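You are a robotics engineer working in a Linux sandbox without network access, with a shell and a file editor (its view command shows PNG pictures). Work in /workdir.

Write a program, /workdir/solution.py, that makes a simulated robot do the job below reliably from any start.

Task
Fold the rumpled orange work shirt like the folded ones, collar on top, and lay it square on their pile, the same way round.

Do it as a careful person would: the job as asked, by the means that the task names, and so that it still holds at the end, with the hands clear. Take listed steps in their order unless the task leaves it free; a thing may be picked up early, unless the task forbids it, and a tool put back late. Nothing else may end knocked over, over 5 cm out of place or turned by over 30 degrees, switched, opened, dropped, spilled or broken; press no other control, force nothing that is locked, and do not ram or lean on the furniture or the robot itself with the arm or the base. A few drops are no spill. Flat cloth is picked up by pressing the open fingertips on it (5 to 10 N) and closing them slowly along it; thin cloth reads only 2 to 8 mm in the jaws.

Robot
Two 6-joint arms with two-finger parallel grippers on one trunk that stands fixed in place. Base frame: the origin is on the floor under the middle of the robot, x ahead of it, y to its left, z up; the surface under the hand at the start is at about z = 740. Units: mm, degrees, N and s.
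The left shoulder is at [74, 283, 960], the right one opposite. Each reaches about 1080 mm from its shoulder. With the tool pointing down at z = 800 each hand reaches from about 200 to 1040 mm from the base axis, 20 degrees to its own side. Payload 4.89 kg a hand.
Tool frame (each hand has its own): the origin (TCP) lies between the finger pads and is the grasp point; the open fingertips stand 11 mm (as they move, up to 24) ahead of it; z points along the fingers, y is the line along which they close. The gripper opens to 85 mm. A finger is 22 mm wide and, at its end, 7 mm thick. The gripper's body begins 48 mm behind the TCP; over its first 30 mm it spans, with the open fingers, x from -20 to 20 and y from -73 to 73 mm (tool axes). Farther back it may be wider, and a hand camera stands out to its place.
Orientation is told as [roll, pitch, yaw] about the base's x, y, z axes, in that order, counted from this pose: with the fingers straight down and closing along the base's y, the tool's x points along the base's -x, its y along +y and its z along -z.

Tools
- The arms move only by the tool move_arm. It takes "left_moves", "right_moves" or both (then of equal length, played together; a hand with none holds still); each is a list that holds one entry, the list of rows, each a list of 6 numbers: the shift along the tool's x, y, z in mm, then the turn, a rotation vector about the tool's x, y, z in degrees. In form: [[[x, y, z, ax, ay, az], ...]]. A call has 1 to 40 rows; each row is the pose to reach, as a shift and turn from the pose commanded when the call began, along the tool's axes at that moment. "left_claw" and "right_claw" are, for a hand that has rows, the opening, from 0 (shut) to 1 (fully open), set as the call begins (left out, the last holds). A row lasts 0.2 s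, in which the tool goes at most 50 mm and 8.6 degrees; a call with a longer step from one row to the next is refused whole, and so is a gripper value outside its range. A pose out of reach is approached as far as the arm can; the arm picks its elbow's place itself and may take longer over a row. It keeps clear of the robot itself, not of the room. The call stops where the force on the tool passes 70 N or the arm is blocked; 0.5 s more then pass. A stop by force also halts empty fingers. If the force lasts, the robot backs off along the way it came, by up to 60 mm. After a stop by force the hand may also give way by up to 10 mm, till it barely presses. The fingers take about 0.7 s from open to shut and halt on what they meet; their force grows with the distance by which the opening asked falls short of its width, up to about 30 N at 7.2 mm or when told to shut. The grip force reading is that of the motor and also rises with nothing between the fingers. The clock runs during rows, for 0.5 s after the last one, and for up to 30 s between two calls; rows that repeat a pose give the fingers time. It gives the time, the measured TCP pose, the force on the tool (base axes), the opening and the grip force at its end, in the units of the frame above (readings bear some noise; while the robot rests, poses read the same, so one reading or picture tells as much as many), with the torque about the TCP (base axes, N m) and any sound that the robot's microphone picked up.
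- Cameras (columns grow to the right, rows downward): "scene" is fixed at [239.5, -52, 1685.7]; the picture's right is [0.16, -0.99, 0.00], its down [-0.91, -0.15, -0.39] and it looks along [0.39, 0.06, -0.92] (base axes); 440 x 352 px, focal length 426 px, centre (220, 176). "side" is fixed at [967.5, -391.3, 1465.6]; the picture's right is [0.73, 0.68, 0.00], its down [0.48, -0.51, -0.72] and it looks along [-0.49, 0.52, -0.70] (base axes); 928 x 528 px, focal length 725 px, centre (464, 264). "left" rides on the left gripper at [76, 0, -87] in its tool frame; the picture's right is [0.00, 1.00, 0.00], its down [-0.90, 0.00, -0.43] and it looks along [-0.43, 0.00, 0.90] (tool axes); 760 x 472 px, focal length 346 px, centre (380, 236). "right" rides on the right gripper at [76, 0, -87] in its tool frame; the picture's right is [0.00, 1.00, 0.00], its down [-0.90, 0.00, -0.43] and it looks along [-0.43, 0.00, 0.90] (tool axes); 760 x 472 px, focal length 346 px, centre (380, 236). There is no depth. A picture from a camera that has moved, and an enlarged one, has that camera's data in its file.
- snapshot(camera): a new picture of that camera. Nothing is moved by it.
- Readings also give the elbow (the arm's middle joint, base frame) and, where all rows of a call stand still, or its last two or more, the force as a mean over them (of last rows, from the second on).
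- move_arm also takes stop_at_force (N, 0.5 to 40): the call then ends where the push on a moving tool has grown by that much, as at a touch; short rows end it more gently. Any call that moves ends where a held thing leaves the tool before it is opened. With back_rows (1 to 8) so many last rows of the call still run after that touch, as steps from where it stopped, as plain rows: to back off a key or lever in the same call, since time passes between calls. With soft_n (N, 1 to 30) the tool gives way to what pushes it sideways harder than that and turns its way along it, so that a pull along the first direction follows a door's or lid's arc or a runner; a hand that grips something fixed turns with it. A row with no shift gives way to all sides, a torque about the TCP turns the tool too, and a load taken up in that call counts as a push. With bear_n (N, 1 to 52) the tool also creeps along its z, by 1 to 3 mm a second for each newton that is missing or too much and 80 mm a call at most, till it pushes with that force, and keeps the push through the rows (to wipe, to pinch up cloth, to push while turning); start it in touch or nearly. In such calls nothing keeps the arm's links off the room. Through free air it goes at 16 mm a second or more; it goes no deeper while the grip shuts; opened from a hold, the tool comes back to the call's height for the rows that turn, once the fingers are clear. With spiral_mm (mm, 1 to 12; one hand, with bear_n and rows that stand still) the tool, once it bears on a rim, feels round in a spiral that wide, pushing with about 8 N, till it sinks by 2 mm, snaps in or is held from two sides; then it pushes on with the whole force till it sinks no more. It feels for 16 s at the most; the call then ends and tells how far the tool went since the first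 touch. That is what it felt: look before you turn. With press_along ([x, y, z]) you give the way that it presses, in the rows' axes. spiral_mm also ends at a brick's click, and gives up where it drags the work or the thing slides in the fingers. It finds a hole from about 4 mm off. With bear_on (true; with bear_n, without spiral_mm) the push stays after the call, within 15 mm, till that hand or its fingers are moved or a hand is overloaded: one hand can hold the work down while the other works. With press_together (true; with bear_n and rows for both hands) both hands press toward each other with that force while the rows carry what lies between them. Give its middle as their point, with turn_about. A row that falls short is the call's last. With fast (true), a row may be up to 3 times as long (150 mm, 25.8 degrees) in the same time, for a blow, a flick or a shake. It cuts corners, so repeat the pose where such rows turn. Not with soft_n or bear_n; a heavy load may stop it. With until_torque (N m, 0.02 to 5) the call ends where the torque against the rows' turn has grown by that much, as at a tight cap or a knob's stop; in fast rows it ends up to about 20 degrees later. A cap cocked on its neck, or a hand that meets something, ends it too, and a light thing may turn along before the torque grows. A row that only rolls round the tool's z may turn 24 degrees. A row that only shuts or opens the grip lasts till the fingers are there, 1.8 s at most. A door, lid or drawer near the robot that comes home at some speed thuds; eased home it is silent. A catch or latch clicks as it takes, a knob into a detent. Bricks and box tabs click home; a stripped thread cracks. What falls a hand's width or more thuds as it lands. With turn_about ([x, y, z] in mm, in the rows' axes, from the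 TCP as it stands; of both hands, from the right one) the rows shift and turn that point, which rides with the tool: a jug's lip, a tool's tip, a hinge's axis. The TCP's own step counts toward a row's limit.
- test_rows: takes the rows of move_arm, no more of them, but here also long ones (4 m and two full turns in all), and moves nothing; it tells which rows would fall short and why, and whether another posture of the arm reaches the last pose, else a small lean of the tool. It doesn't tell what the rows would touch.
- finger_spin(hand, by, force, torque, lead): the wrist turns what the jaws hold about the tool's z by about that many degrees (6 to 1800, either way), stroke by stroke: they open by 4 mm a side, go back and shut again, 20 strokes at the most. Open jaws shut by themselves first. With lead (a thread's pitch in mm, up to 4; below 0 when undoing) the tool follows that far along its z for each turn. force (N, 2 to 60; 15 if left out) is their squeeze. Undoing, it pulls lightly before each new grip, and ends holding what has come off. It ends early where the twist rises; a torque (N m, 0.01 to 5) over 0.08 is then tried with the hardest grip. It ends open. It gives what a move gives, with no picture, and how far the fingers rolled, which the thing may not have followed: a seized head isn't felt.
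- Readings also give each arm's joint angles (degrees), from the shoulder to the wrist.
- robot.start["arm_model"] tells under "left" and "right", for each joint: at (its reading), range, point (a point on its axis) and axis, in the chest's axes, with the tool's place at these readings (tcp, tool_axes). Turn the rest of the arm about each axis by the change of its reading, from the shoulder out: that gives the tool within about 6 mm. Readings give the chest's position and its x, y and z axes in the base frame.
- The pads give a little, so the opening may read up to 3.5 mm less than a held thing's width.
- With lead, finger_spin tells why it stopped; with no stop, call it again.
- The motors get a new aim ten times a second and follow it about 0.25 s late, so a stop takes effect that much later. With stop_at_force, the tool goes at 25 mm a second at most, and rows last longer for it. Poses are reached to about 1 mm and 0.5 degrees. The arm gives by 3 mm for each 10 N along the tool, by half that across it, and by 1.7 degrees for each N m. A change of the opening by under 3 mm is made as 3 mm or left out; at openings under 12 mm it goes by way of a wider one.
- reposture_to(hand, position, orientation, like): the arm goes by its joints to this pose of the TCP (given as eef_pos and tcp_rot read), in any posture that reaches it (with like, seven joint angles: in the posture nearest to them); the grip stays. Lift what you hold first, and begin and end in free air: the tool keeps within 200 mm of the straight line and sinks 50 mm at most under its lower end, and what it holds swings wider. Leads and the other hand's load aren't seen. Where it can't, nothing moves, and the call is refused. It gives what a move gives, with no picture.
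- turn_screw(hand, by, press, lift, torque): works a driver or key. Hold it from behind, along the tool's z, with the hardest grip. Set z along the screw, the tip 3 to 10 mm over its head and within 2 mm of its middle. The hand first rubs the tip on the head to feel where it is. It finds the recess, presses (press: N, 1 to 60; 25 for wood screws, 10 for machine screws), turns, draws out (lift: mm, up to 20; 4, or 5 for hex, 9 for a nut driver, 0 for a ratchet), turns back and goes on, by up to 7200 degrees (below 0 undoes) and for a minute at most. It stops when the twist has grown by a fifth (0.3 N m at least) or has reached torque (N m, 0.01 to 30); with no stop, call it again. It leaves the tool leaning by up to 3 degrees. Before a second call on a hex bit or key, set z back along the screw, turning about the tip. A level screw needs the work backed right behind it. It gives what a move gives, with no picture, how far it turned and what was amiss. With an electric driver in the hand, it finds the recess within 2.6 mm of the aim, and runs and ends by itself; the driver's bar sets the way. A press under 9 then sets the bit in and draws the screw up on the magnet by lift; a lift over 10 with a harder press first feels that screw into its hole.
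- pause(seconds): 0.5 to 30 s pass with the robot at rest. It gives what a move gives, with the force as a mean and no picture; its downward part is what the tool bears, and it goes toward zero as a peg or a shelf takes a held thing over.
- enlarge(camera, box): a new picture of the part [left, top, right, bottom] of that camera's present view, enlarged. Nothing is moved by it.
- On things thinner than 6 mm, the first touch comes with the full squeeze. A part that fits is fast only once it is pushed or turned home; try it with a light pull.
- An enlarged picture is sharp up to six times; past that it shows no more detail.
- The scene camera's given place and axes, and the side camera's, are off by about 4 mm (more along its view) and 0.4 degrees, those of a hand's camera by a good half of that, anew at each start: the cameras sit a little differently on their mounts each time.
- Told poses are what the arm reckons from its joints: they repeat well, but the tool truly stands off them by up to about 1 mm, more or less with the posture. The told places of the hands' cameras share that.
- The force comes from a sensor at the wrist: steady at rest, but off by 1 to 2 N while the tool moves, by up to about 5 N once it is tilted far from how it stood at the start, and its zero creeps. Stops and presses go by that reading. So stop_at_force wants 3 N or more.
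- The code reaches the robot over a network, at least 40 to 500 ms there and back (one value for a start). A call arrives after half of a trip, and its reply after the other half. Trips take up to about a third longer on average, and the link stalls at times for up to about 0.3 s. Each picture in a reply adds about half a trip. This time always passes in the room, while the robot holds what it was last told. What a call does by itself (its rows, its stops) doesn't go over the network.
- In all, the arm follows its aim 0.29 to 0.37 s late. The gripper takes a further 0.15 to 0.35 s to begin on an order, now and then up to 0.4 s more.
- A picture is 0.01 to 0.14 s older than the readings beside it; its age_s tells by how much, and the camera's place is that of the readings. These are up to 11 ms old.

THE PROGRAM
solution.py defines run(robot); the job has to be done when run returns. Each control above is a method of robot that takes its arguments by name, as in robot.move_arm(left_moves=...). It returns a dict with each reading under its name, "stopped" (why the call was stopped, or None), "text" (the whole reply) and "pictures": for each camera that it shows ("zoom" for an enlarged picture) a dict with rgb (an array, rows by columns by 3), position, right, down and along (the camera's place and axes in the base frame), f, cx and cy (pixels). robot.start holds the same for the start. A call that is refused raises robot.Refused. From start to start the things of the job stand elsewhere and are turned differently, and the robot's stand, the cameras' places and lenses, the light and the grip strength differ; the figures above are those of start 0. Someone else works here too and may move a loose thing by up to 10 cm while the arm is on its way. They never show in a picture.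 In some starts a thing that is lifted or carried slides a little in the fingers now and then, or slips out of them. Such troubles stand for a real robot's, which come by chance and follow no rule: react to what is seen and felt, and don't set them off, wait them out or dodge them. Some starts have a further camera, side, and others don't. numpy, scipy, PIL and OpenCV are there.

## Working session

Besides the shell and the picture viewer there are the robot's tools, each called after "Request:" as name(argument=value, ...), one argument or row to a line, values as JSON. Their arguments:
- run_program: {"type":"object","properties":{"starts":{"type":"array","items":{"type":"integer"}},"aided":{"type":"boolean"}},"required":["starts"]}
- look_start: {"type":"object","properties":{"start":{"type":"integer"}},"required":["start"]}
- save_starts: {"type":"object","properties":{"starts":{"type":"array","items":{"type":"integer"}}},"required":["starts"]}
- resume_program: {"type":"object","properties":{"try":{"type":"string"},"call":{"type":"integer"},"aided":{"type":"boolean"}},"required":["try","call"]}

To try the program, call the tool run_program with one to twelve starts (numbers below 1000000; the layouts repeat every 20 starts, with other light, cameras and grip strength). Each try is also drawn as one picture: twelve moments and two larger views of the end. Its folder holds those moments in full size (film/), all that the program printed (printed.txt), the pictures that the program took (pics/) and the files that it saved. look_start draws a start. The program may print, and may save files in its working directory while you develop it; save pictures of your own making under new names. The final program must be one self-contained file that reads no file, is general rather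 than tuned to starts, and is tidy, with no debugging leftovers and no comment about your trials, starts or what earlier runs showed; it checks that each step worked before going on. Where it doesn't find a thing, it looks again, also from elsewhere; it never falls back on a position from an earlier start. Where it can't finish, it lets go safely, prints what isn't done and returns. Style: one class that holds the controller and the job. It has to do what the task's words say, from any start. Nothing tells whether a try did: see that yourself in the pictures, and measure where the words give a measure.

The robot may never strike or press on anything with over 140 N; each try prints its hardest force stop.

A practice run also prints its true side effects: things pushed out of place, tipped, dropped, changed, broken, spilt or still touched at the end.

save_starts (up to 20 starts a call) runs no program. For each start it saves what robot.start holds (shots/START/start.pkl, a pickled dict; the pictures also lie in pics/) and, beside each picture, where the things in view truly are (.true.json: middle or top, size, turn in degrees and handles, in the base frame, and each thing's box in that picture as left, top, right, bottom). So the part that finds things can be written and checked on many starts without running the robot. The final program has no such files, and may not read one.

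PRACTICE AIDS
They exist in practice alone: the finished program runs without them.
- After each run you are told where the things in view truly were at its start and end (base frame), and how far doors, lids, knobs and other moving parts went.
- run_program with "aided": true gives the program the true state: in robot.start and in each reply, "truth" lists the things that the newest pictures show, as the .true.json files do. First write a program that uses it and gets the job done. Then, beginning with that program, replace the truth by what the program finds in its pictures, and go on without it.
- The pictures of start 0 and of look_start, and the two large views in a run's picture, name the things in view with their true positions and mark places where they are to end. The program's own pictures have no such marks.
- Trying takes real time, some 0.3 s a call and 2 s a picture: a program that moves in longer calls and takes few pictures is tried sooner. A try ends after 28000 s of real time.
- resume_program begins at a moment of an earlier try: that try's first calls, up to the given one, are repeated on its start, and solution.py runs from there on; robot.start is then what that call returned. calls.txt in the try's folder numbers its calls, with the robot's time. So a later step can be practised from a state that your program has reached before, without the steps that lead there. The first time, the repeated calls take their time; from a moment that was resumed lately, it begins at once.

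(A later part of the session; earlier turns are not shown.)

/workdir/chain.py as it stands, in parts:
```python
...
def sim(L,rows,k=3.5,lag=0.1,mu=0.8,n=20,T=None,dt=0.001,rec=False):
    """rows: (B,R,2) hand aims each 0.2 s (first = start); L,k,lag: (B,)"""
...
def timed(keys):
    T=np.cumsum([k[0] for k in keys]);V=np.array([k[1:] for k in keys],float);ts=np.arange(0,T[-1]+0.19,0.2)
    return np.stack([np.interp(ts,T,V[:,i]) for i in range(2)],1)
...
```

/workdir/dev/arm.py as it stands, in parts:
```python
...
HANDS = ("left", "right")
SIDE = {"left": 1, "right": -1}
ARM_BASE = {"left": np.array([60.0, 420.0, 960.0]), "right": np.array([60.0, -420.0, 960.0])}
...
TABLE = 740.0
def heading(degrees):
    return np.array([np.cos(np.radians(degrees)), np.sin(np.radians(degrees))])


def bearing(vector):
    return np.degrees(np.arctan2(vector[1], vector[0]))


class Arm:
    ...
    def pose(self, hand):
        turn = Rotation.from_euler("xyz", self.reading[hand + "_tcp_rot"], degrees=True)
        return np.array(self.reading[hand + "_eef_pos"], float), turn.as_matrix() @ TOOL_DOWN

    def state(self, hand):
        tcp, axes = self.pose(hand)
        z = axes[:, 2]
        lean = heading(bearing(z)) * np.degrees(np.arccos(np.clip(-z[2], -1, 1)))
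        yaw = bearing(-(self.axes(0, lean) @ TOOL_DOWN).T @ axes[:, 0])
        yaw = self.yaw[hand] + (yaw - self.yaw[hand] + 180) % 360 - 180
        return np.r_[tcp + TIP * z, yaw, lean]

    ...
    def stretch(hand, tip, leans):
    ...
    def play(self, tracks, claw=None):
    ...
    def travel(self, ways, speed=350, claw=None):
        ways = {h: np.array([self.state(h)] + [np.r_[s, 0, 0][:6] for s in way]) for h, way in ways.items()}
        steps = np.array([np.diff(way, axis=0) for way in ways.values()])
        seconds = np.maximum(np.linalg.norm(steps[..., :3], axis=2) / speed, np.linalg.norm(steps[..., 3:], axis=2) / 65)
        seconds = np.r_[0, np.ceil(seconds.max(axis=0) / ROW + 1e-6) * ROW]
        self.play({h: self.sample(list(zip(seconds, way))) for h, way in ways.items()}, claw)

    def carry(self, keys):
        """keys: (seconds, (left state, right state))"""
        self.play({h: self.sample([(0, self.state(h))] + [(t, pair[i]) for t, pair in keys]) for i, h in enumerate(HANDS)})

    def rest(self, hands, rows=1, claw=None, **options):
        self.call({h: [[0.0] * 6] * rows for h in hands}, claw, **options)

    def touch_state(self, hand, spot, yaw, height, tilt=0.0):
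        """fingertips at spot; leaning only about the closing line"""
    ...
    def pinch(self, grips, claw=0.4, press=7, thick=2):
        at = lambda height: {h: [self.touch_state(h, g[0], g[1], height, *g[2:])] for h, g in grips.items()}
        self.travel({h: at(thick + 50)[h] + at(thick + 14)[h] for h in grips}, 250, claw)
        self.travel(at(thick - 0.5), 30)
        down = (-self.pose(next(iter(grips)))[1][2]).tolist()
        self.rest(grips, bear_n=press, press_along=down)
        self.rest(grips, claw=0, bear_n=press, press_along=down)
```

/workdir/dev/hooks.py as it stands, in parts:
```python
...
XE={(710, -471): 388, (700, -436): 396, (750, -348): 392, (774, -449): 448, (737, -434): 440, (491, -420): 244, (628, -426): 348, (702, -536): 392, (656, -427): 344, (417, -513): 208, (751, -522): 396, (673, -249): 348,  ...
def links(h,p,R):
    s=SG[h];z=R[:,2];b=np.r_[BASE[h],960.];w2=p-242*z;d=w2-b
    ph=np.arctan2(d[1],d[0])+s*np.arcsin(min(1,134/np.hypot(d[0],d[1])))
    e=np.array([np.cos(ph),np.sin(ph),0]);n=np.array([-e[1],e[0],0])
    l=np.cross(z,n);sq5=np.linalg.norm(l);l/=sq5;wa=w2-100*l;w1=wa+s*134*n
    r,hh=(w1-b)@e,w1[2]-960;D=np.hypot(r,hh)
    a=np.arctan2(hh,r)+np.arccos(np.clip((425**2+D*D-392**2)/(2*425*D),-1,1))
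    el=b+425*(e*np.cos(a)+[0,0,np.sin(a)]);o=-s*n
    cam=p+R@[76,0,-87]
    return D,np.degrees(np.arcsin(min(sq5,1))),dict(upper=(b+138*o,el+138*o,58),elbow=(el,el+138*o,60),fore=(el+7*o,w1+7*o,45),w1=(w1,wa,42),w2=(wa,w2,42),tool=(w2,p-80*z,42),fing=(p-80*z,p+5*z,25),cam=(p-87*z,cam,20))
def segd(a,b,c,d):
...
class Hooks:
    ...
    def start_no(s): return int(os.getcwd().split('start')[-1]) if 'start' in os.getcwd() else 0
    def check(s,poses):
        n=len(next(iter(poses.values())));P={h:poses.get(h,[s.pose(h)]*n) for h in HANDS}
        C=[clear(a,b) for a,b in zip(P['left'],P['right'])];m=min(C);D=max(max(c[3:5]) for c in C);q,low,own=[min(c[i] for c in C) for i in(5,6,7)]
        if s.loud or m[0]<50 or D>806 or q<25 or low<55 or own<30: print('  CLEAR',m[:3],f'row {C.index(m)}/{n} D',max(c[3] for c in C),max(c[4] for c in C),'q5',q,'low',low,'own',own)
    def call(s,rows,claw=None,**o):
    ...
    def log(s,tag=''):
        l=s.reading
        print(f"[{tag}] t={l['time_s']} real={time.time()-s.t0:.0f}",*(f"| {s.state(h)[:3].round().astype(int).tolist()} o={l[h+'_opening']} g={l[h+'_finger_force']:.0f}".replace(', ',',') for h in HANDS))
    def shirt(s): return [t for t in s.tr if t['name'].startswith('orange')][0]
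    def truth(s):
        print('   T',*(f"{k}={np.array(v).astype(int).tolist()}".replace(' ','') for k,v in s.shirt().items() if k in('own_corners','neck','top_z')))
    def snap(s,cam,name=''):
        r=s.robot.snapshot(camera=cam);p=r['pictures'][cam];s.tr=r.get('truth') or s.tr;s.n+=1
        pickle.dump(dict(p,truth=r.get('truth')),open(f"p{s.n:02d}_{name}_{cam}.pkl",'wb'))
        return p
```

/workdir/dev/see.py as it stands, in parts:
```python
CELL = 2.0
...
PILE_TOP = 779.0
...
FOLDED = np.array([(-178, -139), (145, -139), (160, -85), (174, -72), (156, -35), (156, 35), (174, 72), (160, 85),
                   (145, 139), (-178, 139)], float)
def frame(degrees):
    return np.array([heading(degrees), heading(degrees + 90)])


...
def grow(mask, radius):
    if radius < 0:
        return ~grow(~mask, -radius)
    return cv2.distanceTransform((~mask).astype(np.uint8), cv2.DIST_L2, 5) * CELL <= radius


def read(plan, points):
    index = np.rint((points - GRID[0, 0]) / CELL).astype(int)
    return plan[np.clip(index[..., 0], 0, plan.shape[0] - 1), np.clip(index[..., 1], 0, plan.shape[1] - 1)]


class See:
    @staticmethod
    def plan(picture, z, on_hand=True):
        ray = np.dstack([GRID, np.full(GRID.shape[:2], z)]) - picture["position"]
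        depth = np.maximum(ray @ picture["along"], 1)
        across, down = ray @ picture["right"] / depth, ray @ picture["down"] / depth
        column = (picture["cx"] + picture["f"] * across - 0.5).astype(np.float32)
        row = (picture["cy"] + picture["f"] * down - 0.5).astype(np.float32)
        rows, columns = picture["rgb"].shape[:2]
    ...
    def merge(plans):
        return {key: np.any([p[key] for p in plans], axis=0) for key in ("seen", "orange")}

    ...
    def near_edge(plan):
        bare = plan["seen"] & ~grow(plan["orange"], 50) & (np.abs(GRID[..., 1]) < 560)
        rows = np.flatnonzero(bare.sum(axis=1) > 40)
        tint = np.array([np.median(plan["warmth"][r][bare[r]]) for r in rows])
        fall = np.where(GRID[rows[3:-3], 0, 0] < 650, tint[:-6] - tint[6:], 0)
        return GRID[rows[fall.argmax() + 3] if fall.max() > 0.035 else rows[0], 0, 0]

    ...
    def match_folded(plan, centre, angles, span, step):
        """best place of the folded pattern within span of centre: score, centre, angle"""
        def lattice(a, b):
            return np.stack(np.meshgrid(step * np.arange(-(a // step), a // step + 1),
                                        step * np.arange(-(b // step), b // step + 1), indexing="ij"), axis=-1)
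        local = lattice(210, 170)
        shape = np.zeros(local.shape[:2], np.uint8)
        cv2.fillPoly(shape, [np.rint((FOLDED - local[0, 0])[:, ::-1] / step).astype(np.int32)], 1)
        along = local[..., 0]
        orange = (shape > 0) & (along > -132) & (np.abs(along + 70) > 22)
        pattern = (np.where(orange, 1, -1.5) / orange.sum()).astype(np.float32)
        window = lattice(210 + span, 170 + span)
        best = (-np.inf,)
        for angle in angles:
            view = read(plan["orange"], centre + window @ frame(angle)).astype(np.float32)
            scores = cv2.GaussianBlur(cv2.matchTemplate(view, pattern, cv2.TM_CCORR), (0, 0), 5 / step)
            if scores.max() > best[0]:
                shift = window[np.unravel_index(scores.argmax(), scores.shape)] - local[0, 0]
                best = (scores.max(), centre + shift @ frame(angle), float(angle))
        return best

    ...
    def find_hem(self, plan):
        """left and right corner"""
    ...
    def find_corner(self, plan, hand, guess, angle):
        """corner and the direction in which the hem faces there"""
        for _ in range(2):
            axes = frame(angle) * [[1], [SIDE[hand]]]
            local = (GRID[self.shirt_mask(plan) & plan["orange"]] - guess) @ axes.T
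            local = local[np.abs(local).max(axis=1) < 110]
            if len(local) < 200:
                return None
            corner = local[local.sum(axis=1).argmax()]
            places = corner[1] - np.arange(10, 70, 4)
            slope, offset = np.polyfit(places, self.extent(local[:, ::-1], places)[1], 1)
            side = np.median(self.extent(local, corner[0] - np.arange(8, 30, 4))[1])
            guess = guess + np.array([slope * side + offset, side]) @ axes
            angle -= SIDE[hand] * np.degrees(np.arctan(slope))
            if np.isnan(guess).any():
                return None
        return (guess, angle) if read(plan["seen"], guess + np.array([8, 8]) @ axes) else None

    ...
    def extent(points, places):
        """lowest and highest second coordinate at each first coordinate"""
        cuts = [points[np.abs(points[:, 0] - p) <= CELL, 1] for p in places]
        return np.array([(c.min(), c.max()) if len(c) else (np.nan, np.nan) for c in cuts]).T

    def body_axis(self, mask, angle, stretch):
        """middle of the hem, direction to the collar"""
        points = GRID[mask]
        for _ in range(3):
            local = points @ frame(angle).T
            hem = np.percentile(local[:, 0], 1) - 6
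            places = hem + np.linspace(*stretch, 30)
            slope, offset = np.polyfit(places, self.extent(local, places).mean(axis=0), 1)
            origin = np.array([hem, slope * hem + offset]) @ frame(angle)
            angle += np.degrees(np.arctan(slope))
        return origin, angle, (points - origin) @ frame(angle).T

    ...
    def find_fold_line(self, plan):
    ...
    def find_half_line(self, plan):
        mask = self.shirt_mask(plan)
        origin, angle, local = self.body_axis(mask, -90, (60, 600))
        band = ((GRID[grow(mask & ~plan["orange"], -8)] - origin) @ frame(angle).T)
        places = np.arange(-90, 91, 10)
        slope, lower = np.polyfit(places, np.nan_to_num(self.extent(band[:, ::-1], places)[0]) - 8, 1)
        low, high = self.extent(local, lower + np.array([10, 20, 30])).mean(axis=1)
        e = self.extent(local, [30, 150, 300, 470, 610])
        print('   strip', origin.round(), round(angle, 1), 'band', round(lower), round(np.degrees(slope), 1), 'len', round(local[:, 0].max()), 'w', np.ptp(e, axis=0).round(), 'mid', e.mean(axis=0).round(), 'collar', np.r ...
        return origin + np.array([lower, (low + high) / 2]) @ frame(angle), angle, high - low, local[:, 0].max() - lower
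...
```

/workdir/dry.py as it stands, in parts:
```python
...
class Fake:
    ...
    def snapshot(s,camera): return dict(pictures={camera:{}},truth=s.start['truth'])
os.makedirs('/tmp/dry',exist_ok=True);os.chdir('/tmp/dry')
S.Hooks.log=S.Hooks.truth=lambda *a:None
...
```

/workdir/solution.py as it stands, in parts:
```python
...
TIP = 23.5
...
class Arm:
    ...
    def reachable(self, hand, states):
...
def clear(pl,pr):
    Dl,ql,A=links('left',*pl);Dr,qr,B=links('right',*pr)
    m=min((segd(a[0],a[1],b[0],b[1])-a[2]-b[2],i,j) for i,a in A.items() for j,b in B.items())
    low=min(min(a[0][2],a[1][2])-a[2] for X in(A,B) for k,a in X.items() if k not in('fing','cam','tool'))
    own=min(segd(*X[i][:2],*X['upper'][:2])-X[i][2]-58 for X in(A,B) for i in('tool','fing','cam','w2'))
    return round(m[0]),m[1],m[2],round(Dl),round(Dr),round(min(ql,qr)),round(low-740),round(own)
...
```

View /workdir/m.png

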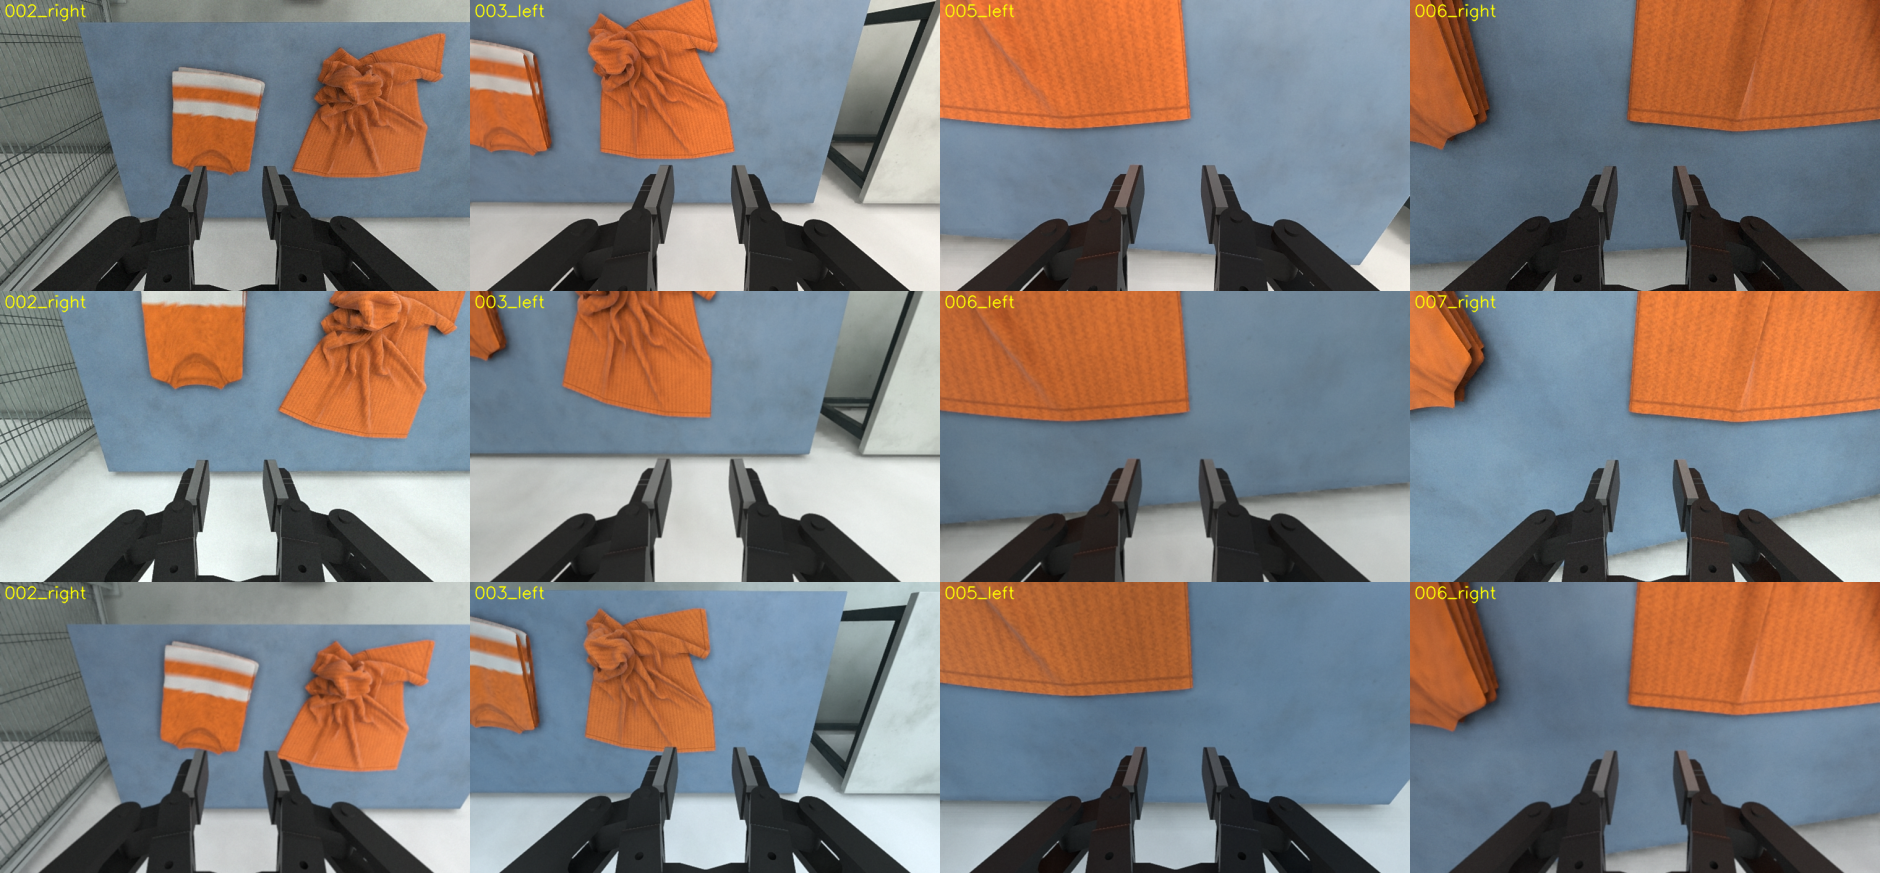

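```bash
cd /workdir && python3 - <<'E'
s=open('dev/see.py').read()
s=s.replace('cv2.DIST_L2, 5) * CELL <= radius','cv2.DIST_L2, 5) <= radius / CELL')
s=s.replace('''class See:''','''def fit_line(x, y):
    known = ~np.isnan(y)
    if known.sum() < len(y) / 2:
        raise LookupError("an edge of the shirt is not where it should be")
    return np.polyfit(x[known], y[known], 1)


class See:''')
s=s.replace('np.polyfit(places, self.extent(local[:, ::-1], places)[1], 1)','fit_line(places, self.extent(local[:, ::-1], places)[1])')
s=s.replace('np.polyfit(places, self.extent(local, places).mean(axis=0), 1)','fit_line(places, self.extent(local, places).mean(axis=0))')
s=s.replace('np.polyfit(places, np.nan_to_num(self.extent(band[:, ::-1], places)[0]) - 8, 1)','fit_line(places, self.extent(band[band[:, 0] > 200, ::-1], places)[0] - 8)')
s=s.replace('grow(mask & ~plan["orange"], -8)','grow(mask & plan["seen"] & ~plan["orange"], -8)')
s=s.replace('(np.where(orange, 1, -1.5) / orange.sum())','(np.where(orange, 1, -1) / orange.size)')
s=s.replace('''        best = (-np.inf,)''','''        signs = (2 * plan["orange"] - plan["seen"]).astype(np.float32)
        best = (-np.inf,)''').replace('read(plan["orange"], centre + window @ frame(angle)).astype(np.float32)','read(signs, centre + window @ frame(angle))')
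open('dev/see.py','w').write(s)
E
cat > dev/job.py <<'E'


class Job(Arm, See):
    def view_state(self, hand, target, yaw, distance):
        out = heading(bearing(target - ARM_BASE[hand][:2]))
        for tilt in range(45):
            axes = self.axes(yaw, tilt * out)
            tip = np.r_[target, TABLE] - axes @ [55 - 0.19 * distance, 0, distance]
            if self.stretch(hand, tip, tilt * out[None])[0] < 775:
                break
        return np.r_[tip, yaw, tilt * out]

    def look(self, hands, z, name):
        return self.merge([self.plan(self.snap(h, name), z) for h in hands])

    def survey(self):
        self.travel({"left": [self.view_state("left", (740, 60), 0, 560)],
                     "right": [self.view_state("right", (420, -400), 0, 600)]}, claw=0.5)
        left, right = self.snap("left", "survey"), self.snap("right", "survey")
        self.edge = self.near_edge(self.plan(right, TABLE))
        plans = [self.plan(p, PILE_TOP) for p in (left, right, self.robot.start["pictures"]["right"])]
        _, self.pile, self.pile_angle = self.match_folded(self.merge(plans), np.array([640, -200]), range(-180, 180, 6), 500, 8)
        self.locate_pile(0)
        return self.plan(left, TABLE + 2)

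    def locate_pile(self, yaw):
        self.travel({"right": [self.view_state("right", self.pile, yaw, 520)]})
        plan = self.look(["right"], PILE_TOP - 4, "pile")
        _, centre, angle = self.match_folded(plan, self.pile, self.pile_angle + np.arange(-40, 41, 4), 160, 8)
        score, self.pile, self.pile_angle = self.match_folded(plan, centre, angle + np.arange(-4, 4.1, 0.5), 20, 2)
        print("   pile", round(score, 2), self.pile.round(), self.pile_angle, "edge", self.edge)

    def held(self, what):
        if self.reading["stopped"] or min(self.reading[h + "_opening"] for h in HANDS) < 0.5:
            raise LookupError("lost " + what)

    def tauten(self, force, most):
        states = {h: self.state(h) for h in HANDS}
        line = (states["left"] - states["right"])[:2]
        way = heading(bearing(line))
        pulls = []
        for extra in np.r_[-24, np.arange(4, most + 1, 12)]:
            self.play({h: [states[h] + np.r_[SIDE[h] * way * extra / 2, 0, 0, 0, 0]] * 3 for h in HANDS})
            self.held("tauten")
            pulls.append(np.subtract(self.reading["right_wrist_force"], self.reading["left_wrist_force"])[:2] @ way / 2)
            if pulls[-1] - pulls[0] >= force:
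                extra -= 12 * (pulls[-1] - pulls[0] - force) / (pulls[-1] - pulls[-2])
                break
        print("   taut", np.round(pulls, 1), round(extra))
        return (np.linalg.norm(line) + extra) / 2

    def spread(self, plan, twist):
        corners = dict(zip(HANDS, self.find_hem(plan)))
        angle = bearing(corners["left"] - corners["right"]) - 90
        self.travel({h: [self.touch_state(h, corners[h], angle + 10 * SIDE[h], 150)] for h in HANDS})
        grips = {}
        for hand in HANDS:
            corner, facing = self.find_corner(self.look([hand], TABLE + 2, "hem"), hand, corners[hand], angle)
            grips[hand] = (corner - np.array([16, 25 * SIDE[hand]]) @ frame(facing), facing)
        self.pinch(grips, 0.52, 5.5)
        self.log("pinch1")
        self.travel({h: [self.state(h) + [-10, 0, 50, 0, 0, 0], np.r_[self.state(h)[:3] + [-60, 0, 150], angle + twist[h]]] for h in HANDS}, 200)
        half = self.tauten(2.5, 40)
        middle = np.clip(self.edge + 290, 590, 690)
        collar = max((self.pile + FOLDED @ frame(self.pile_angle))[:, 1].max() + 10, -165)
        turn_back = max(collar + 90, -20 - 1.5 * (690 - middle))

        def hem(y, height, left_lean, right_lean, turn=-90, x=middle, raised=12):
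            left, right = np.array([x, y]) + np.outer([half, -half], heading(turn + 90))
            outward = heading(bearing(left - ARM_BASE["left"][:2]))
            return (np.r_[left, TABLE + height + raised, turn + twist["left"], left_lean * outward],
                    np.r_[right[0], min(right[1], 555), TABLE + height, turn + twist["right"], 0, right_lean])

        self.carry([(1.2, hem(200, 430, 25, 25, -30, middle + 30)), (1.6, hem(turn_back + 350, 740, 60, 55, -85)),
                    (0.8, hem(turn_back + 370, 735, 70, 55))])
        self.held("hang")
        self.carry([(0.8, hem(turn_back, 720, 75, 55)), (0.2, hem(turn_back, 725, 75, 55)), (0.2, hem(turn_back + 50, 690, 72, 55)),
                    (0.2, hem(turn_back + 80, 597, 66, 55)), (0.2, hem(turn_back + 100, 502, 60, 55)),
                    (0.4, hem(turn_back + 220, 330, 48, 50)), (1.4, hem(collar + 600, 60, 25, 42, raised=0)),
                    (0.6, hem(collar + 680, 18, 20, 40, raised=-6))])
        self.log("laid1")
        self.held("lay")
        self.rest(HANDS, claw=0.3)
        left, right = self.state("left"), self.state("right")
        self.travel({"left": [left + [0, 20, 60, 0, 0, 0], [middle + 100, collar + 660, 1050, -90, 20, 0], self.view_state("left", (middle, collar + 540), -90, 540)],
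                     "right": [right + [0, 0, 60, 0, 0, 0], [middle - 150, collar + 330, 920, -45, 0, 30], self.view_state("right", (middle, collar + 170), -90, 540)]})
        self.collar = collar

    def fold_sides(self):
        hem, shoulder = self.find_fold_line(self.look(HANDS, TABLE + 4, "flat"))
        self.truth()
        angle = bearing(shoulder - hem)
        self.pinch({"left": (hem, angle), "right": (shoulder, angle)}, 0.62, 5.5)
        self.log("pinch2")
        slack = np.linalg.norm(shoulder - hem) / 2
        far, middle = max(self.edge + 400, 720), self.collar + 385

        def line(out, height, half):
            return [np.r_[far + out, middle + SIDE[h] * half, TABLE + height, -90, 0, 0] for h in HANDS]

        self.carry([(0.4, [self.state(h) + [-15, 0, 70, 0, 0, 0] for h in HANDS]), (1.6, line(90, 505, slack))])
        half = self.tauten(4, 76)
        self.carry([(0.4, line(55, 482, half)), (0.8, line(-80, 382, half)), (1.4, line(-320, 220, half)), (0.6, line(-420, 207, half)),
                    (0.2, line(-415, 202, half)), (1.4, line(-200, 55, half)), (1.2, line(-30, 35, half)), (0.2, line(-5, 24, half)),
                    (0.4, line(0, 14, half - 12))])
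        self.log("laid2")
        self.held("lay2")
        self.rest(HANDS, claw=0.3)
        self.travel({h: [self.state(h) + [25, 0, 5, 0, 0, 0], self.state(h) + [30, 0, 70, 0, 0, 0],
                         self.view_state(h, (far - 130, middle - 15 + SIDE[h] * 185), -90, 520)] for h in HANDS})

    def stack(self, throw):
        plan = self.look(HANDS, TABLE + 10, "strip")
        self.truth()
        band, angle, width, length = self.find_half_line(plan)
        self.locate_pile(-90)
        centre = band - 21 * heading(angle)
        slack = width / 2 - 22
        grips = {h: (centre + SIDE[h] * slack * heading(angle + 90), angle + 90, 0 if h == "left" else 12) for h in HANDS}
        self.travel({"left": [np.r_[grips["left"][0] + [0, 60], 1000, angle + 60], self.touch_state("left", *grips["left"][:2], 100)],
                     "right": [np.r_[grips["right"][0] + [0, -200], 1000, angle + 60, 12, 0], self.touch_state("right", *grips["right"][:2], 100, 12)]}, claw=0.65)
        self.pinch(grips, 0.65, 6, 5)
        self.log("pinch3")

        def fold(place, z, turn, half, lean=0):
            across = heading(turn + 90)
            return (np.r_[place + half * across, z, turn + 90, lean * heading(turn - 40)],
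                    np.r_[place - half * across, z, turn + 90, 12 * across + min(lean, 35) * heading(turn)])

        def over(along, height, lean):
            return fold(self.pile + along * heading(self.pile_angle), PILE_TOP + height, self.pile_angle, slack + 4, lean)

        self.carry([(1.8, fold(centre, 1190, angle, slack + 4)), (2.8, over(-245, 410, 45))])
        self.log("over")
        self.held("carry")
        self.look(HANDS, PILE_TOP, "over")
        self.truth()
        self.carry([(t, over(*k)) for t, *k in throw])
        self.log("laid3")
        self.rest(HANDS, claw=0.25)
        back = lambda h, by: self.state(h) - np.r_[by * self.pose(h)[1][:, 2], 0, 0, 0]
        self.travel({"left": [back("left", 70), [480, 50, 1000, 45], [520, 250, 1000, 0]],
                     "right": [back("right", 70), back("right", 70) + [0, 0, 150, -30, 0, 0], self.view_state("right", self.pile, self.pile_angle, 560)]})
        self.look(["right"], PILE_TOP + 20, "end")
        self.snap("scene", "end")
        self.truth()
E
cat > dev/g1.py <<'E'
class X(Hooks,Job):
  def job(c):
    V=c.start_no()//20%3
    tw=[{'left':-62,'right':65},{'left':90,'right':90},{'left':-40,'right':40}][V]
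    c.spread(c.survey(),tw);c.fold_sides()
    c.stack([(.2,-112,385,50),(.2,22,375,55),(.2,15,400,55),(.2,22,280,55),(.2,20,150,55),(.2,-35,90,50),(.2,-100,50,47),(.4,-161,28,45)])
def run(robot):
    np.set_printoptions(suppress=True,precision=1)
    try: X(robot).job()
    except LookupError as e: print('FAIL',e)
E
cat > mk.sh <<'E'
#!/bin/bash
cd /workdir; cat dev/arm.py dev/see.py dev/job.py dev/hooks.py dev/$1.py > solution.py; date
E
python3 - <<'E'
s=open('/workdir/dev/hooks.py').read()
s=s.replace("    def truth(s):\n","    def truth(s):\n        if not s.tr or not [t for t in s.tr if t['name'][0]=='o']: return\n")
s=s.replace("    return D,np.degrees(np.arcsin(min(sq5,1))),dict(","    q6=np.degrees(np.arctan2(R[:,1]@l,R[:,0]@l*-1));Q6[h]=max(Q6[h],abs(q6))\n    return D,np.degrees(np.arcsin(min(sq5,1))),dict(").replace("def links(","Q6={'left':0,'right':0}\ndef links(")
s=s.replace("        C=[clear","        Q6.update(left=0,right=0);C=[clear").replace("or own<30:","or own<30 or max(Q6.values())>171:").replace("'own',own)","'own',own,'q6',*np.round(list(Q6.values())))")
open('/workdir/dev/hooks.py','w').write(s)
s=open('/workdir/dry.py').read()
s=s[:s.index('os.makedirs')]+'''
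L=pickle.load(open('/workdir/lay.pkl','rb'))
os.makedirs('/tmp/dry',exist_ok=True);os.chdir('/tmp/dry')
X=S.X;import builtins
S.print=lambda *a:builtins.print(cur[0],cur[1],*a) if 'CLEAR' in a[0] or 'FAIL' in a[0] else None
cur=[0,''];X.log=lambda s,t:cur.__setitem__(1,t);X.truth=X.snap=X.plan=X.merge=X.held=lambda *a:None
X.near_edge=lambda s,p:list(S.XE.values())[cur[0]%20];X.start_no=lambda s:cur[0]
X.match_folded=lambda s,*a:(1,L[cur[0]%20]['c'],L[cur[0]%20]['a'])
X.find_hem=lambda s,p:np.array([t for t in s.robot.start['truth'] if t['name'][0]=='o'][0]['own_corners'])[:2,:2]
X.find_corner=lambda s,p,h,g,a:(g,a+12*S.SIDE[h])
def ffl(s,p): x=np.clip(s.edge+290,590,690)+135;return np.array([[x,s.collar+680],[x,s.collar+70]])
X.find_fold_line=ffl
X.find_half_line=lambda s,p:(np.array([max(s.edge+400,720)-130,s.collar+370]),-90,275,345)
for n in eval(sys.argv[1]): cur[:]=[n,''];S.run(Fake(n%20))
'''
open('/workdir/dry.py','w').write(s)
E
./mk.sh g1; python3 dry.py "list(range(20))+[20,29,31,39,58]"
```

```text
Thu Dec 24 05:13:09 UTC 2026
0 pinch1   CLEAR (101, 'upper', 'tool') row 19/20 D 808 763 q5 35 low 120 own 281 q6 168.0 86.0
1 pinch1   CLEAR (102, 'upper', 'tool') row 19/20 D 809 767 q5 35 low 120 own 284 q6 168.0 86.0
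2 pinch1   CLEAR (101, 'upper', 'tool') row 19/20 D 808 770 q5 35 low 120 own 283 q6 168.0 86.0
3 pinch1   CLEAR (101, 'upper', 'tool') row 19/20 D 810 769 q5 36 low 120 own 285 q6 168.0 86.0
4 pinch1   CLEAR (101, 'upper', 'tool') row 19/20 D 810 769 q5 36 low 120 own 285 q6 168.0 86.0
5 laid1   CLEAR (54, 'upper', 'w2') row 0/13 D 716 769 q5 66 low 162 own 281 q6 171.0 120.0
5 pinch3   CLEAR (-17, 'cam', 'fore') row 21/23 D 751 787 q5 59 low 162 own 47 q6 146.0 176.0
5 over   CLEAR (-44, 'w1', 'elbow') row 0/9 D 642 444 q5 53 low 140 own -17 q6 140.0 178.0
5 laid3   CLEAR (-57, 'tool', 'elbow') row 3/14 D 539 657 q5 62 low 162 own -51 q6 141.0 172.0
6 pinch3   CLEAR (-46, 'w1', 'elbow') row 22/23 D 772 793 q5 54 low 162 own 251 q6 148.0 172.0
7 pinch1   CLEAR (102, 'upper', 'tool') row 19/20 D 808 765 q5 35 low 120 own 283 q6 168.0 86.0
7 pinch3   CLEAR (-27, 'w2', 'upper') row 22/23 D 795 792 q5 54 low 162 own 274 q6 157.0 173.0
7 laid3   CLEAR (20, 'w2', 'upper') row 1/16 D 732 768 q5 53 low 162 own 232 q6 156.0 166.0
8 pinch3   CLEAR (-45, 'w2', 'upper') row 22/23 D 769 791 q5 54 low 162 own 266 q6 162.0 176.0
8 over   CLEAR (42, 'tool', 'upper') row 8/9 D 730 596 q5 53 low 147 own 172 q6 157.0 160.0
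8 laid3   CLEAR (28, 'tool', 'upper') row 1/14 D 626 743 q5 53 low 162 own 173 q6 159.0 168.0
9 laid1   CLEAR (54, 'upper', 'w2') row 0/13 D 716 769 q5 66 low 162 own 281 q6 171.0 120.0
9 pinch3   CLEAR (-32, 'tool', 'fore') row 19/23 D 751 787 q5 61 low 162 own 59 q6 159.0 150.0
9 over   CLEAR (-72, 'w2', 'elbow') row 0/9 D 694 480 q5 53 low 145 own 52 q6 154.0 174.0
9 laid3   CLEAR (20, 'cam', 'upper') row 0/16 D 577 634 q5 64 low 162 own 69 q6 155.0 175.0
10 pinch1   CLEAR (102, 'upper', 'tool') row 19/20 D 809 767 q5 35 low 120 own 284 q6 168.0 86.0
10 over   CLEAR (133, 'w1', 'upper') row 8/9 D 813 662 q5 54 low 141 own 223 q6 144.0 145.0
11 pinch1   CLEAR (86, 'upper', 'tool') row 18/20 D 787 784 q5 37 low 118 own 281 q6 174.0 90.0
11 laid1   CLEAR (59, 'upper', 'tool') row 0/12 D 750 782 q5 67 low 162 own 292 q6 175.0 122.0
11 pinch3   CLEAR (34, 'fore', 'tool') row 5/23 D 758 791 q5 56 low 162 own 247 q6 143.0 135.0
12 pinch3   CLEAR (-97, 'w2', 'upper') row 22/23 D 781 791 q5 55 low 162 own 266 q6 167.0 176.0
12 over   CLEAR (-12, 'w2', 'upper') row 8/9 D 761 602 q5 53 low 149 own 189 q6 161.0 170.0
12 laid3   CLEAR (-28, 'tool', 'upper') row 1/15 D 674 730 q5 54 low 162 own 192 q6 163.0 177.0
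13 pinch1   CLEAR (102, 'upper', 'tool') row 19/20 D 808 765 q5 35 low 120 own 283 q6 168.0 86.0
13 pinch3   CLEAR (17, 'w1', 'elbow') row 22/23 D 791 792 q5 53 low 162 own 250 q6 141.0 161.0
14 pinch3   CLEAR (-31, 'w1', 'elbow') row 22/23 D 769 791 q5 56 low 162 own 184 q6 154.0 171.0
14 over   CLEAR (105, 'cam', 'upper') row 8/9 D 617 493 q5 53 low 142 own 17 q6 147.0 156.0
14 laid3   CLEAR (87, 'cam', 'upper') row 1/14 D 539 700 q5 53 low 162 own 24 q6 149.0 170.0
15 laid1   CLEAR (54, 'upper', 'w2') row 0/13 D 716 769 q5 66 low 162 own 281 q6 171.0 120.0
15 pinch3   CLEAR (-81, 'w2', 'upper') row 22/23 D 751 787 q5 54 low 162 own 257 q6 154.0 179.0
15 over   CLEAR (38, 'tool', 'upper') row 8/9 D 764 568 q5 53 low 143 own 140 q6 149.0 162.0
15 laid3   CLEAR (37, 'tool', 'upper') row 0/15 D 637 726 q5 53 low 162 own 142 q6 150.0 170.0
16 pinch1   CLEAR (101, 'upper', 'tool') row 19/20 D 808 763 q5 35 low 120 own 281 q6 168.0 86.0
16 pinch3   CLEAR (13, 'w1', 'elbow') row 22/23 D 793 790 q5 53 low 162 own 247 q6 135.0 161.0
17 pinch1   CLEAR (101, 'upper', 'tool') row 19/20 D 808 763 q5 35 low 120 own 281 q6 168.0 86.0
18 pinch1   CLEAR (72, 'upper', 'cam') row 13/20 D 768 767 q5 36 low 117 own 264 q6 173.0 92.0
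18 laid1   CLEAR (51, 'upper', 'w2') row 0/13 D 718 766 q5 68 low 162 own 288 q6 174.0 122.0
18 pinch3   CLEAR (-18, 'w1', 'elbow') row 22/23 D 743 793 q5 56 low 162 own 177 q6 159.0 170.0
18 over   CLEAR (108, 'cam', 'upper') row 8/9 D 580 489 q5 53 low 144 own 10 q6 151.0 155.0
18 laid3   CLEAR (90, 'cam', 'upper') row 1/14 D 539 699 q5 53 low 162 own 17 q6 154.0 170.0
19 pinch1   CLEAR (101, 'upper', 'tool') row 19/20 D 810 769 q5 36 low 120 own 285 q6 168.0 86.0
20 pinch1   CLEAR (101, 'upper', 'tool') row 19/20 D 808 763 q5 35 low 120 own 281 q6 28.0 61.0
29 pinch3   CLEAR (-32, 'tool', 'fore') row 19/23 D 751 787 q5 61 low 162 own 59 q6 159.0 150.0
29 over   CLEAR (-72, 'w2', 'elbow') row 0/9 D 694 480 q5 53 low 145 own 52 q6 154.0 174.0
29 laid3   CLEAR (20, 'cam', 'upper') row 0/16 D 577 634 q5 64 low 162 own 69 q6 155.0 175.0
31 pinch3   CLEAR (34, 'fore', 'tool') row 5/23 D 758 791 q5 56 low 162 own 247 q6 143.0 135.0
39 pinch1   CLEAR (101, 'upper', 'tool') row 19/20 D 810 769 q5 36 low 120 own 285 q6 27.0 61.0
58 pinch1   CLEAR (43, 'upper', 'cam') row 6/7 D 528 465 q5 90 low 162 own 254 q6 112.0 165.0
58 pinch1   CLEAR (49, 'upper', 'cam') row 0/3 D 503 467 q5 90 low 162 own 267 q6 111.0 117.0
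58 pinch1   CLEAR (42, 'upper', 'cam') row 0/3 D 515 465 q5 90 low 162 own 267 q6 112.0 118.0
58 pinch1   CLEAR (40, 'upper', 'cam') row 0/3 D 520 464 q5 90 low 162 own 266 q6 112.0 119.0
58 pinch1   CLEAR (37, 'upper', 'cam') row 0/3 D 525 464 q5 90 low 162 own 266 q6 112.0 119.0
58 pinch1   CLEAR (36, 'upper', 'cam') row 0/3 D 529 463 q5 90 low 162 own 266 q6 112.0 120.0
58 pinch3   CLEAR (-18, 'w1', 'elbow') row 22/23 D 743 793 q5 56 low 162 own 177 q6 159.0 170.0
58 over   CLEAR (108, 'cam', 'upper') row 8/9 D 580 489 q5 53 low 144 own 10 q6 151.0 155.0
58 laid3   CLEAR (90, 'cam', 'upper') row 1/14 D 539 699 q5 53 low 162 own 17 q6 154.0 170.0
```

```bash
cd /workdir && cat > t3.py <<'E'
from solution import *
import sys
L=pickle.load(open('lay.pkl','rb'));A=Arm.__new__(Arm)
def P(h,s):
    s=A.reachable(h,[s])[0];R=A.axes(s[3],s[4:]);return (s[:3]-TIP*R[:,2],R)
def cl(n,s,z,ll,ri,rf,half=118):
    a=L[n]['a'];u,v=frame(a);p=L[n]['c']+s*u;l=p+half*v;Q6.update(left=0,right=0)
    return clear(P('left',np.r_[l,779+z,a+90,ll*heading(bearing(l-BASE['left']))]),P('right',np.r_[p-half*v,779+z,a+90,ri*v+rf*u]))
if __name__=='__main__':
  for n in range(20):
    u,v=frame(L[n]['a']);smax=max(s for s in range(0,260,5) if np.linalg.norm(L[n]['c']+s*u+118*v-BASE['left'])<1088)
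    o=f'{n:2d} smax {smax:3d} '
    for pol in[(0,12,0),(0,28,0),(0,28,-12)]:
        o+=' | '+' '.join(f'{cl(n,s,z,*pol)[0]:4d}' for s,z in[(min(smax,170)-270,410),(-245,410),(min(smax,170),380),(-60,90),(-161,28)])+f' q6 {Q6["right"]:.0f}'
    print(o,'fw',*[(cl(n,-161,28,*p)[0],cl(n,-161,28,*p)[7],round(Q6['right'])) for p in[(30,20,20)]])
E
python3 t3.py
```

```text
 0 smax  85  |  167  156  202  151  124 q6 122 |  195  166  206  179  152 q6 132 |  190  162  206  182  153 q6 128 fw (183, 187, 131)
 1 smax 150  |  172  150  201  139  120 q6 125 |  200  159  206  167  147 q6 134 |  202  154  206  170  148 q6 131 fw (187, 187, 135)
 2 smax 130  |  145  126  198  127  120 q6 99 |  172  154  203  155  147 q6 109 |  174  155  203  157  148 q6 109 fw (168, 158, 102)
 3 smax  45  |  161  158  201  158  130 q6 115 |  189  186  206  186  158 q6 124 |  191  188  205  188  160 q6 122 fw (178, 215, 121)
 4 smax 155  |  187  155  202  147  125 q6 132 |  204  149  206  175  153 q6 140 |  179  137  205  178  154 q6 136 fw (193, 240, 142)
 5 smax 255  |  138   37  180  120   76 q6 142 |  134    0  202  146   76 q6 153 |  134   24  203  144   77 q6 144 fw (78, 33, 169)
 6 smax 250  |  162  128  201  121  120 q6 134 |  190   99  205  149  146 q6 143 |  181  102  205  150  143 q6 138 fw (166, 156, 148)
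 7 smax 100  |  117   76  204  183  138 q6 147 |  109   69  207  188  131 q6 153 |   85   53  206  171  125 q6 147 fw (139, 269, 158)
 8 smax 255  |  168   87  200  128  120 q6 144 |  163   79  204  155  128 q6 151 |  136   64  203  156  120 q6 145 fw (148, 226, 157)
 9 smax 255  |   20   -4  191   43  -42 q6 167 |   14  -41  192   40  -37 q6 170 |   24  -45  175   38  -40 q6 160 fw (-18, 101, 172)
10 smax  30  |  132  130  204  188  159 q6 136 |  130  127  208  204  185 q6 143 |  112  110  207  204  176 q6 139 fw (193, 264, 146)
11 smax 255  |  126  120  166  120  120 q6 115 |  154  147  194  147  147 q6 126 |  156  148  193  148  148 q6 123 fw (190, 149, 124)
12 smax 255  |  132   41  201  142   96 q6 151 |  121   31  205  153   87 q6 157 |   98   21  204  140   81 q6 151 fw (104, 237, 165)
13 smax 210  |  163  140  201  125  120 q6 128 |  191  134  206  152  147 q6 137 |  194  132  206  154  148 q6 133 fw (189, 150, 140)
14 smax 255  |  131  120  168  120  120 q6 133 |  159  108  196  147  143 q6 143 |  160  109  196  148  141 q6 137 fw (149, 99, 150)
15 smax 200  |  152   57  204  143  112 q6 144 |  150   55  208  171  106 q6 151 |  132   52  207  162  101 q6 145 fw (120, 200, 157)
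16 smax 125  |  167  149  202  140  120 q6 127 |  181  119  206  168  147 q6 136 |  176  122  206  170  148 q6 132 fw (176, 144, 139)
17 smax 185  |  181  158  202  140  120 q6 131 |  203  147  206  168  147 q6 140 |  190  140  205  170  148 q6 135 fw (193, 228, 141)
18 smax 255  |  120  120  153  120  120 q6 132 |  147  115  181  147  147 q6 142 |  148  114  181  148  148 q6 136 fw (155, 94, 149)
19 smax  60  |  164  158  201  157  129 q6 122 |  173  153  206  184  157 q6 132 |  170  152  206  186  158 q6 128 fw (180, 174, 131)
```

```bash
cd /workdir && cat > t4.py <<'E'
from t3 import *
import itertools
def c2(n,s,z,lu,lv,ru,rv,half=118):
    a=L[n]['a'];u,v=frame(a);p=L[n]['c']+s*u;Q6.update(left=0,right=0)
    return clear(P('left',np.r_[p+half*v,779+z,a+90,lu*u+lv*v]),P('right',np.r_[p-half*v,779+z,a+90,ru*u+rv*v])),round(Q6['left']),round(Q6['right'])
for s,z in[(-161,28),(-100,410)]:
    R=[]
    for q in itertools.product((-30,-15,0,15),(-40,-25,-10,0),(-30,-15,0,15),(-15,0,12,30)):
        c,a,b=c2(9,s,z,*q)
        if max(a,b)<172 and c[7]>30: R.append((min(c[0],70)-.3*np.linalg.norm(q),q,c,a,b))
    for r in sorted(R)[::-1][:7]: print(s,*r[1:])
E
python3 t4.py
```

```text
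-161 (-30, -10, -30, -15) (73, 'tool', 'w1', 735, 249, 59, 162, 126) 143 131
-161 (-30, -25, -30, -15) (71, 'tool', 'upper', 671, 249, 51, 162, 126) 144 131
-161 (-30, -40, -30, -15) (74, 'tool', 'upper', 620, 249, 42, 162, 126) 148 131
-161 (-30, 0, -30, 0) (64, 'tool', 'upper', 781, 291, 65, 162, 159) 143 137
-161 (-30, 0, -15, -15) (61, 'tool', 'w1', 781, 188, 65, 162, 73) 143 143
-161 (-30, -10, -30, 0) (60, 'tool', 'upper', 735, 291, 60, 162, 159) 143 137
-161 (-30, -40, -15, -15) (63, 'tool', 'upper', 620, 188, 42, 162, 73) 148 143
-100 (-15, 0, 0, 0) (104, 'w1', 'elbow', 793, 533, 72, 162, 288) 148 152
-100 (-15, -10, 0, 0) (115, 'w1', 'elbow', 791, 533, 68, 162, 288) 147 152
-100 (-15, 0, 0, 12) (73, 'w1', 'elbow', 793, 561, 72, 162, 273) 148 156
-100 (0, -10, 0, 0) (67, 'w1', 'elbow', 791, 533, 83, 162, 288) 150 152
-100 (0, 0, -15, -15) (73, 'cam', 'w1', 792, 528, 69, 162, 287) 151 134
-100 (-15, 0, 15, 0) (84, 'w1', 'elbow', 793, 499, 72, 162, 272) 148 165
-100 (-15, 0, 0, -15) (79, 'cam', 'w1', 793, 491, 72, 162, 276) 148 145
```

```bash
cd /workdir && cat > t5.py <<'E'
from chain import *
np.set_printoptions(precision=0,suppress=True,linewidth=170)
def T(front,st,P):
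    k=[(0,front-st,400),(.2,front-st/2,380)]+[(.2,front+a,h) for a,h in P]+[(.6,-161,28)]
    r=sim([338,338,305],[timed(k)]*3,[2,3,2.5],[.05,.1,.07]);print(front,st,P,*r['td'][:,1:],r['short'],r['low'])
for f,st in[(25,270),(90,200)]:
    T(f,st,[(0,365),(-7,385),(0,270),(0,140),(-55,85)])
    T(f,st,[(0,365),(0,365),(0,280),(-20,170),(-70,90)])
    T(f,st,[(0,365),(0,360),(-15,240),(-50,130),(-100,70)])
    T(f,st,[(0,370),(0,350),(0,215),(-30,100),(-90,60)])
E
python3 t5.py
```

```text
25 270 [(0, 365), (-7, 385), (0, 270), (0, 140), (-55, 85)] [ 222.   74. -371.] [183.  52. -69.] [ 181.   50. -516.] [5. 3. 5.] [37. 31. 68.]
25 270 [(0, 365), (0, 365), (0, 280), (-20, 170), (-70, 90)] [ 209.   61. -440.] [176.  46. -71.] [ 165.   36. -590.] [6. 8. 5.] [29. 22.  0.]
25 270 [(0, 365), (0, 360), (-15, 240), (-50, 130), (-100, 70)] [ 222.   74. -264.] [172.  47. 280.] [ 184.   51. -469.] [5. 3. 4.] [26.  0. 58.]
25 270 [(0, 370), (0, 350), (0, 215), (-30, 100), (-90, 60)] [230.  83. -59.] [123.  14. 794.] [ 198.   65. -210.] [ 5. 70.  4.] [ 0.  0. 45.]
90 200 [(0, 365), (-7, 385), (0, 270), (0, 140), (-55, 85)] [ 261.   67. -277.] [225.  46.  -5.] [ 226.   47. -422.] [5. 3. 4.] [35. 22. 67.]
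90 200 [(0, 365), (0, 365), (0, 280), (-20, 170), (-70, 90)] [ 251.   58. -279.] [219.  41.  31.] [ 213.   35. -485.] [3. 3. 4.] [28. 13. 60.]
90 200 [(0, 365), (0, 360), (-15, 240), (-50, 130), (-100, 70)] [263.  66. -75.] [204.  29. 493.] [ 231.   49. -314.] [ 5. 37.  4.] [15.  0. 46.]
90 200 [(0, 370), (0, 350), (0, 215), (-30, 100), (-90, 60)] [251.  40. 541.] [172.  11. 645.] [239.  57. -38.] [ 5. 71.  4.] [ 0.  0. 25.]
```

```bash
cd /workdir && python3 - <<'E'
s=open('dev/job.py').read()
a=s.index('        def fold(place');b=s.index('        self.log("over")')
s=s[:a]+'''        def fold(place, z, turn, lean=0):
            across = heading(turn + 90)
            left, right = place + np.outer([slack + 4, -slack - 4], across)
            cramped = np.clip((360 - place[0]) / 100, 0, 1)
            inward = -34 * cramped * heading(turn)
            return (np.r_[left, z, turn + 90, inward + lean * heading(bearing(left - ARM_BASE["left"][:2]))],
                    np.r_[right, z, turn + 90, inward + 12 * (1 - cramped) * across])

        def over(along, height, lean=0):
            return fold(self.pile + along * heading(self.pile_angle), PILE_TOP + height, self.pile_angle, lean)

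        front = max(s for s in range(-60, 95, 5) if s < -55 or np.linalg.norm((over(s, 0)[0][:3] - ARM_BASE["left"])[:2]) < 1082)
        stroke = np.interp(front, [40, 90], [275, 200])
        lean = np.linalg.norm(self.reachable("left", [over(front, 380)[0]])[0, 4:])
        self.carry([(1.8, fold(centre, 1190, angle)), (1.2, fold((centre + self.pile) / 2 + [0, 100], 1200, -30)),
                    (1.6, over(front - stroke, 405, max(lean - 20, 0)))])
'''+s[b:]
s=s.replace("self.carry([(t, over(*k)) for t, *k in throw])","""self.carry([(0.2, over(front - stroke / 2, 380, max(lean - 10, 0)))] + [(0.2, over(front + a, z, lean)) for a, z in throw] + [(0.8, over(-161, 28, lean / 2))])""")
s=s.replace('''"right": [back("right", 70), back("right", 70) + [0, 0, 150, -30, 0, 0], self''','''"right": [back("right", 70), back("right", 70) + [100, 0, 150, -30, 0, 0], self''')
s=s.replace('-20 - 1.5 * (690 - middle))','-10 - 1.5 * (690 - middle))')
open('dev/job.py','w').write(s)
s=open('dev/g1.py').read()
s=s.replace("[(.2,-112,385,50),(.2,22,375,55),(.2,15,400,55),(.2,22,280,55),(.2,20,150,55),(.2,-35,90,50),(.2,-100,50,47),(.4,-161,28,45)]","[(0,368),(0,385),(0,270),(0,145),(-55,85)]").replace('-62','-58')
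open('dev/g1.py','w').write(s)
E
./mk.sh g1; python3 dry.py "list(range(20))+[20,29,31,39,58]"
```

```text
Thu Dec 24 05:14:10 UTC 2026
0 over   CLEAR (185, 'cam', 'tool') row 9/10 D 809 790 q5 79 low 71 own 241 q6 131.0 122.0
3 over   CLEAR (181, 'cam', 'tool') row 9/10 D 809 795 q5 78 low 71 own 264 q6 126.0 115.0
7 over   CLEAR (144, 'w1', 'upper') row 9/10 D 811 791 q5 78 low 71 own 283 q6 157.0 147.0
10 over   CLEAR (195, 'cam', 'tool') row 9/10 D 809 794 q5 79 low 71 own 285 q6 146.0 136.0
11 laid1   CLEAR (59, 'upper', 'tool') row 0/12 D 750 782 q5 67 low 162 own 292 q6 171.0 122.0
11 pinch3   CLEAR (34, 'fore', 'tool') row 5/23 D 791 794 q5 78 low 162 own 292 q6 134.0 113.0
18 pinch3   CLEAR (48, 'fore', 'tool') row 6/23 D 781 793 q5 79 low 162 own 291 q6 148.0 127.0
19 over   CLEAR (183, 'cam', 'tool') row 9/10 D 810 757 q5 79 low 71 own 231 q6 128.0 122.0
20 over   CLEAR (185, 'cam', 'tool') row 9/10 D 809 790 q5 79 low 71 own 241 q6 131.0 122.0
31 pinch3   CLEAR (34, 'fore', 'tool') row 5/23 D 791 794 q5 78 low 162 own 292 q6 134.0 113.0
39 over   CLEAR (183, 'cam', 'tool') row 9/10 D 810 757 q5 79 low 71 own 231 q6 128.0 122.0
58 pinch1   CLEAR (43, 'upper', 'cam') row 6/7 D 528 465 q5 90 low 162 own 254 q6 112.0 165.0
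58 pinch1   CLEAR (49, 'upper', 'cam') row 0/3 D 503 467 q5 90 low 162 own 267 q6 111.0 117.0
58 pinch1   CLEAR (42, 'upper', 'cam') row 0/3 D 515 465 q5 90 low 162 own 267 q6 112.0 118.0
58 pinch1   CLEAR (40, 'upper', 'cam') row 0/3 D 520 464 q5 90 low 162 own 266 q6 112.0 119.0
58 pinch1   CLEAR (37, 'upper', 'cam') row 0/3 D 525 464 q5 90 low 162 own 266 q6 112.0 119.0
58 pinch1   CLEAR (36, 'upper', 'cam') row 0/3 D 529 463 q5 90 low 162 own 266 q6 112.0 120.0
58 pinch3   CLEAR (48, 'fore', 'tool') row 6/23 D 781 793 q5 79 low 162 own 291 q6 148.0 127.0
```

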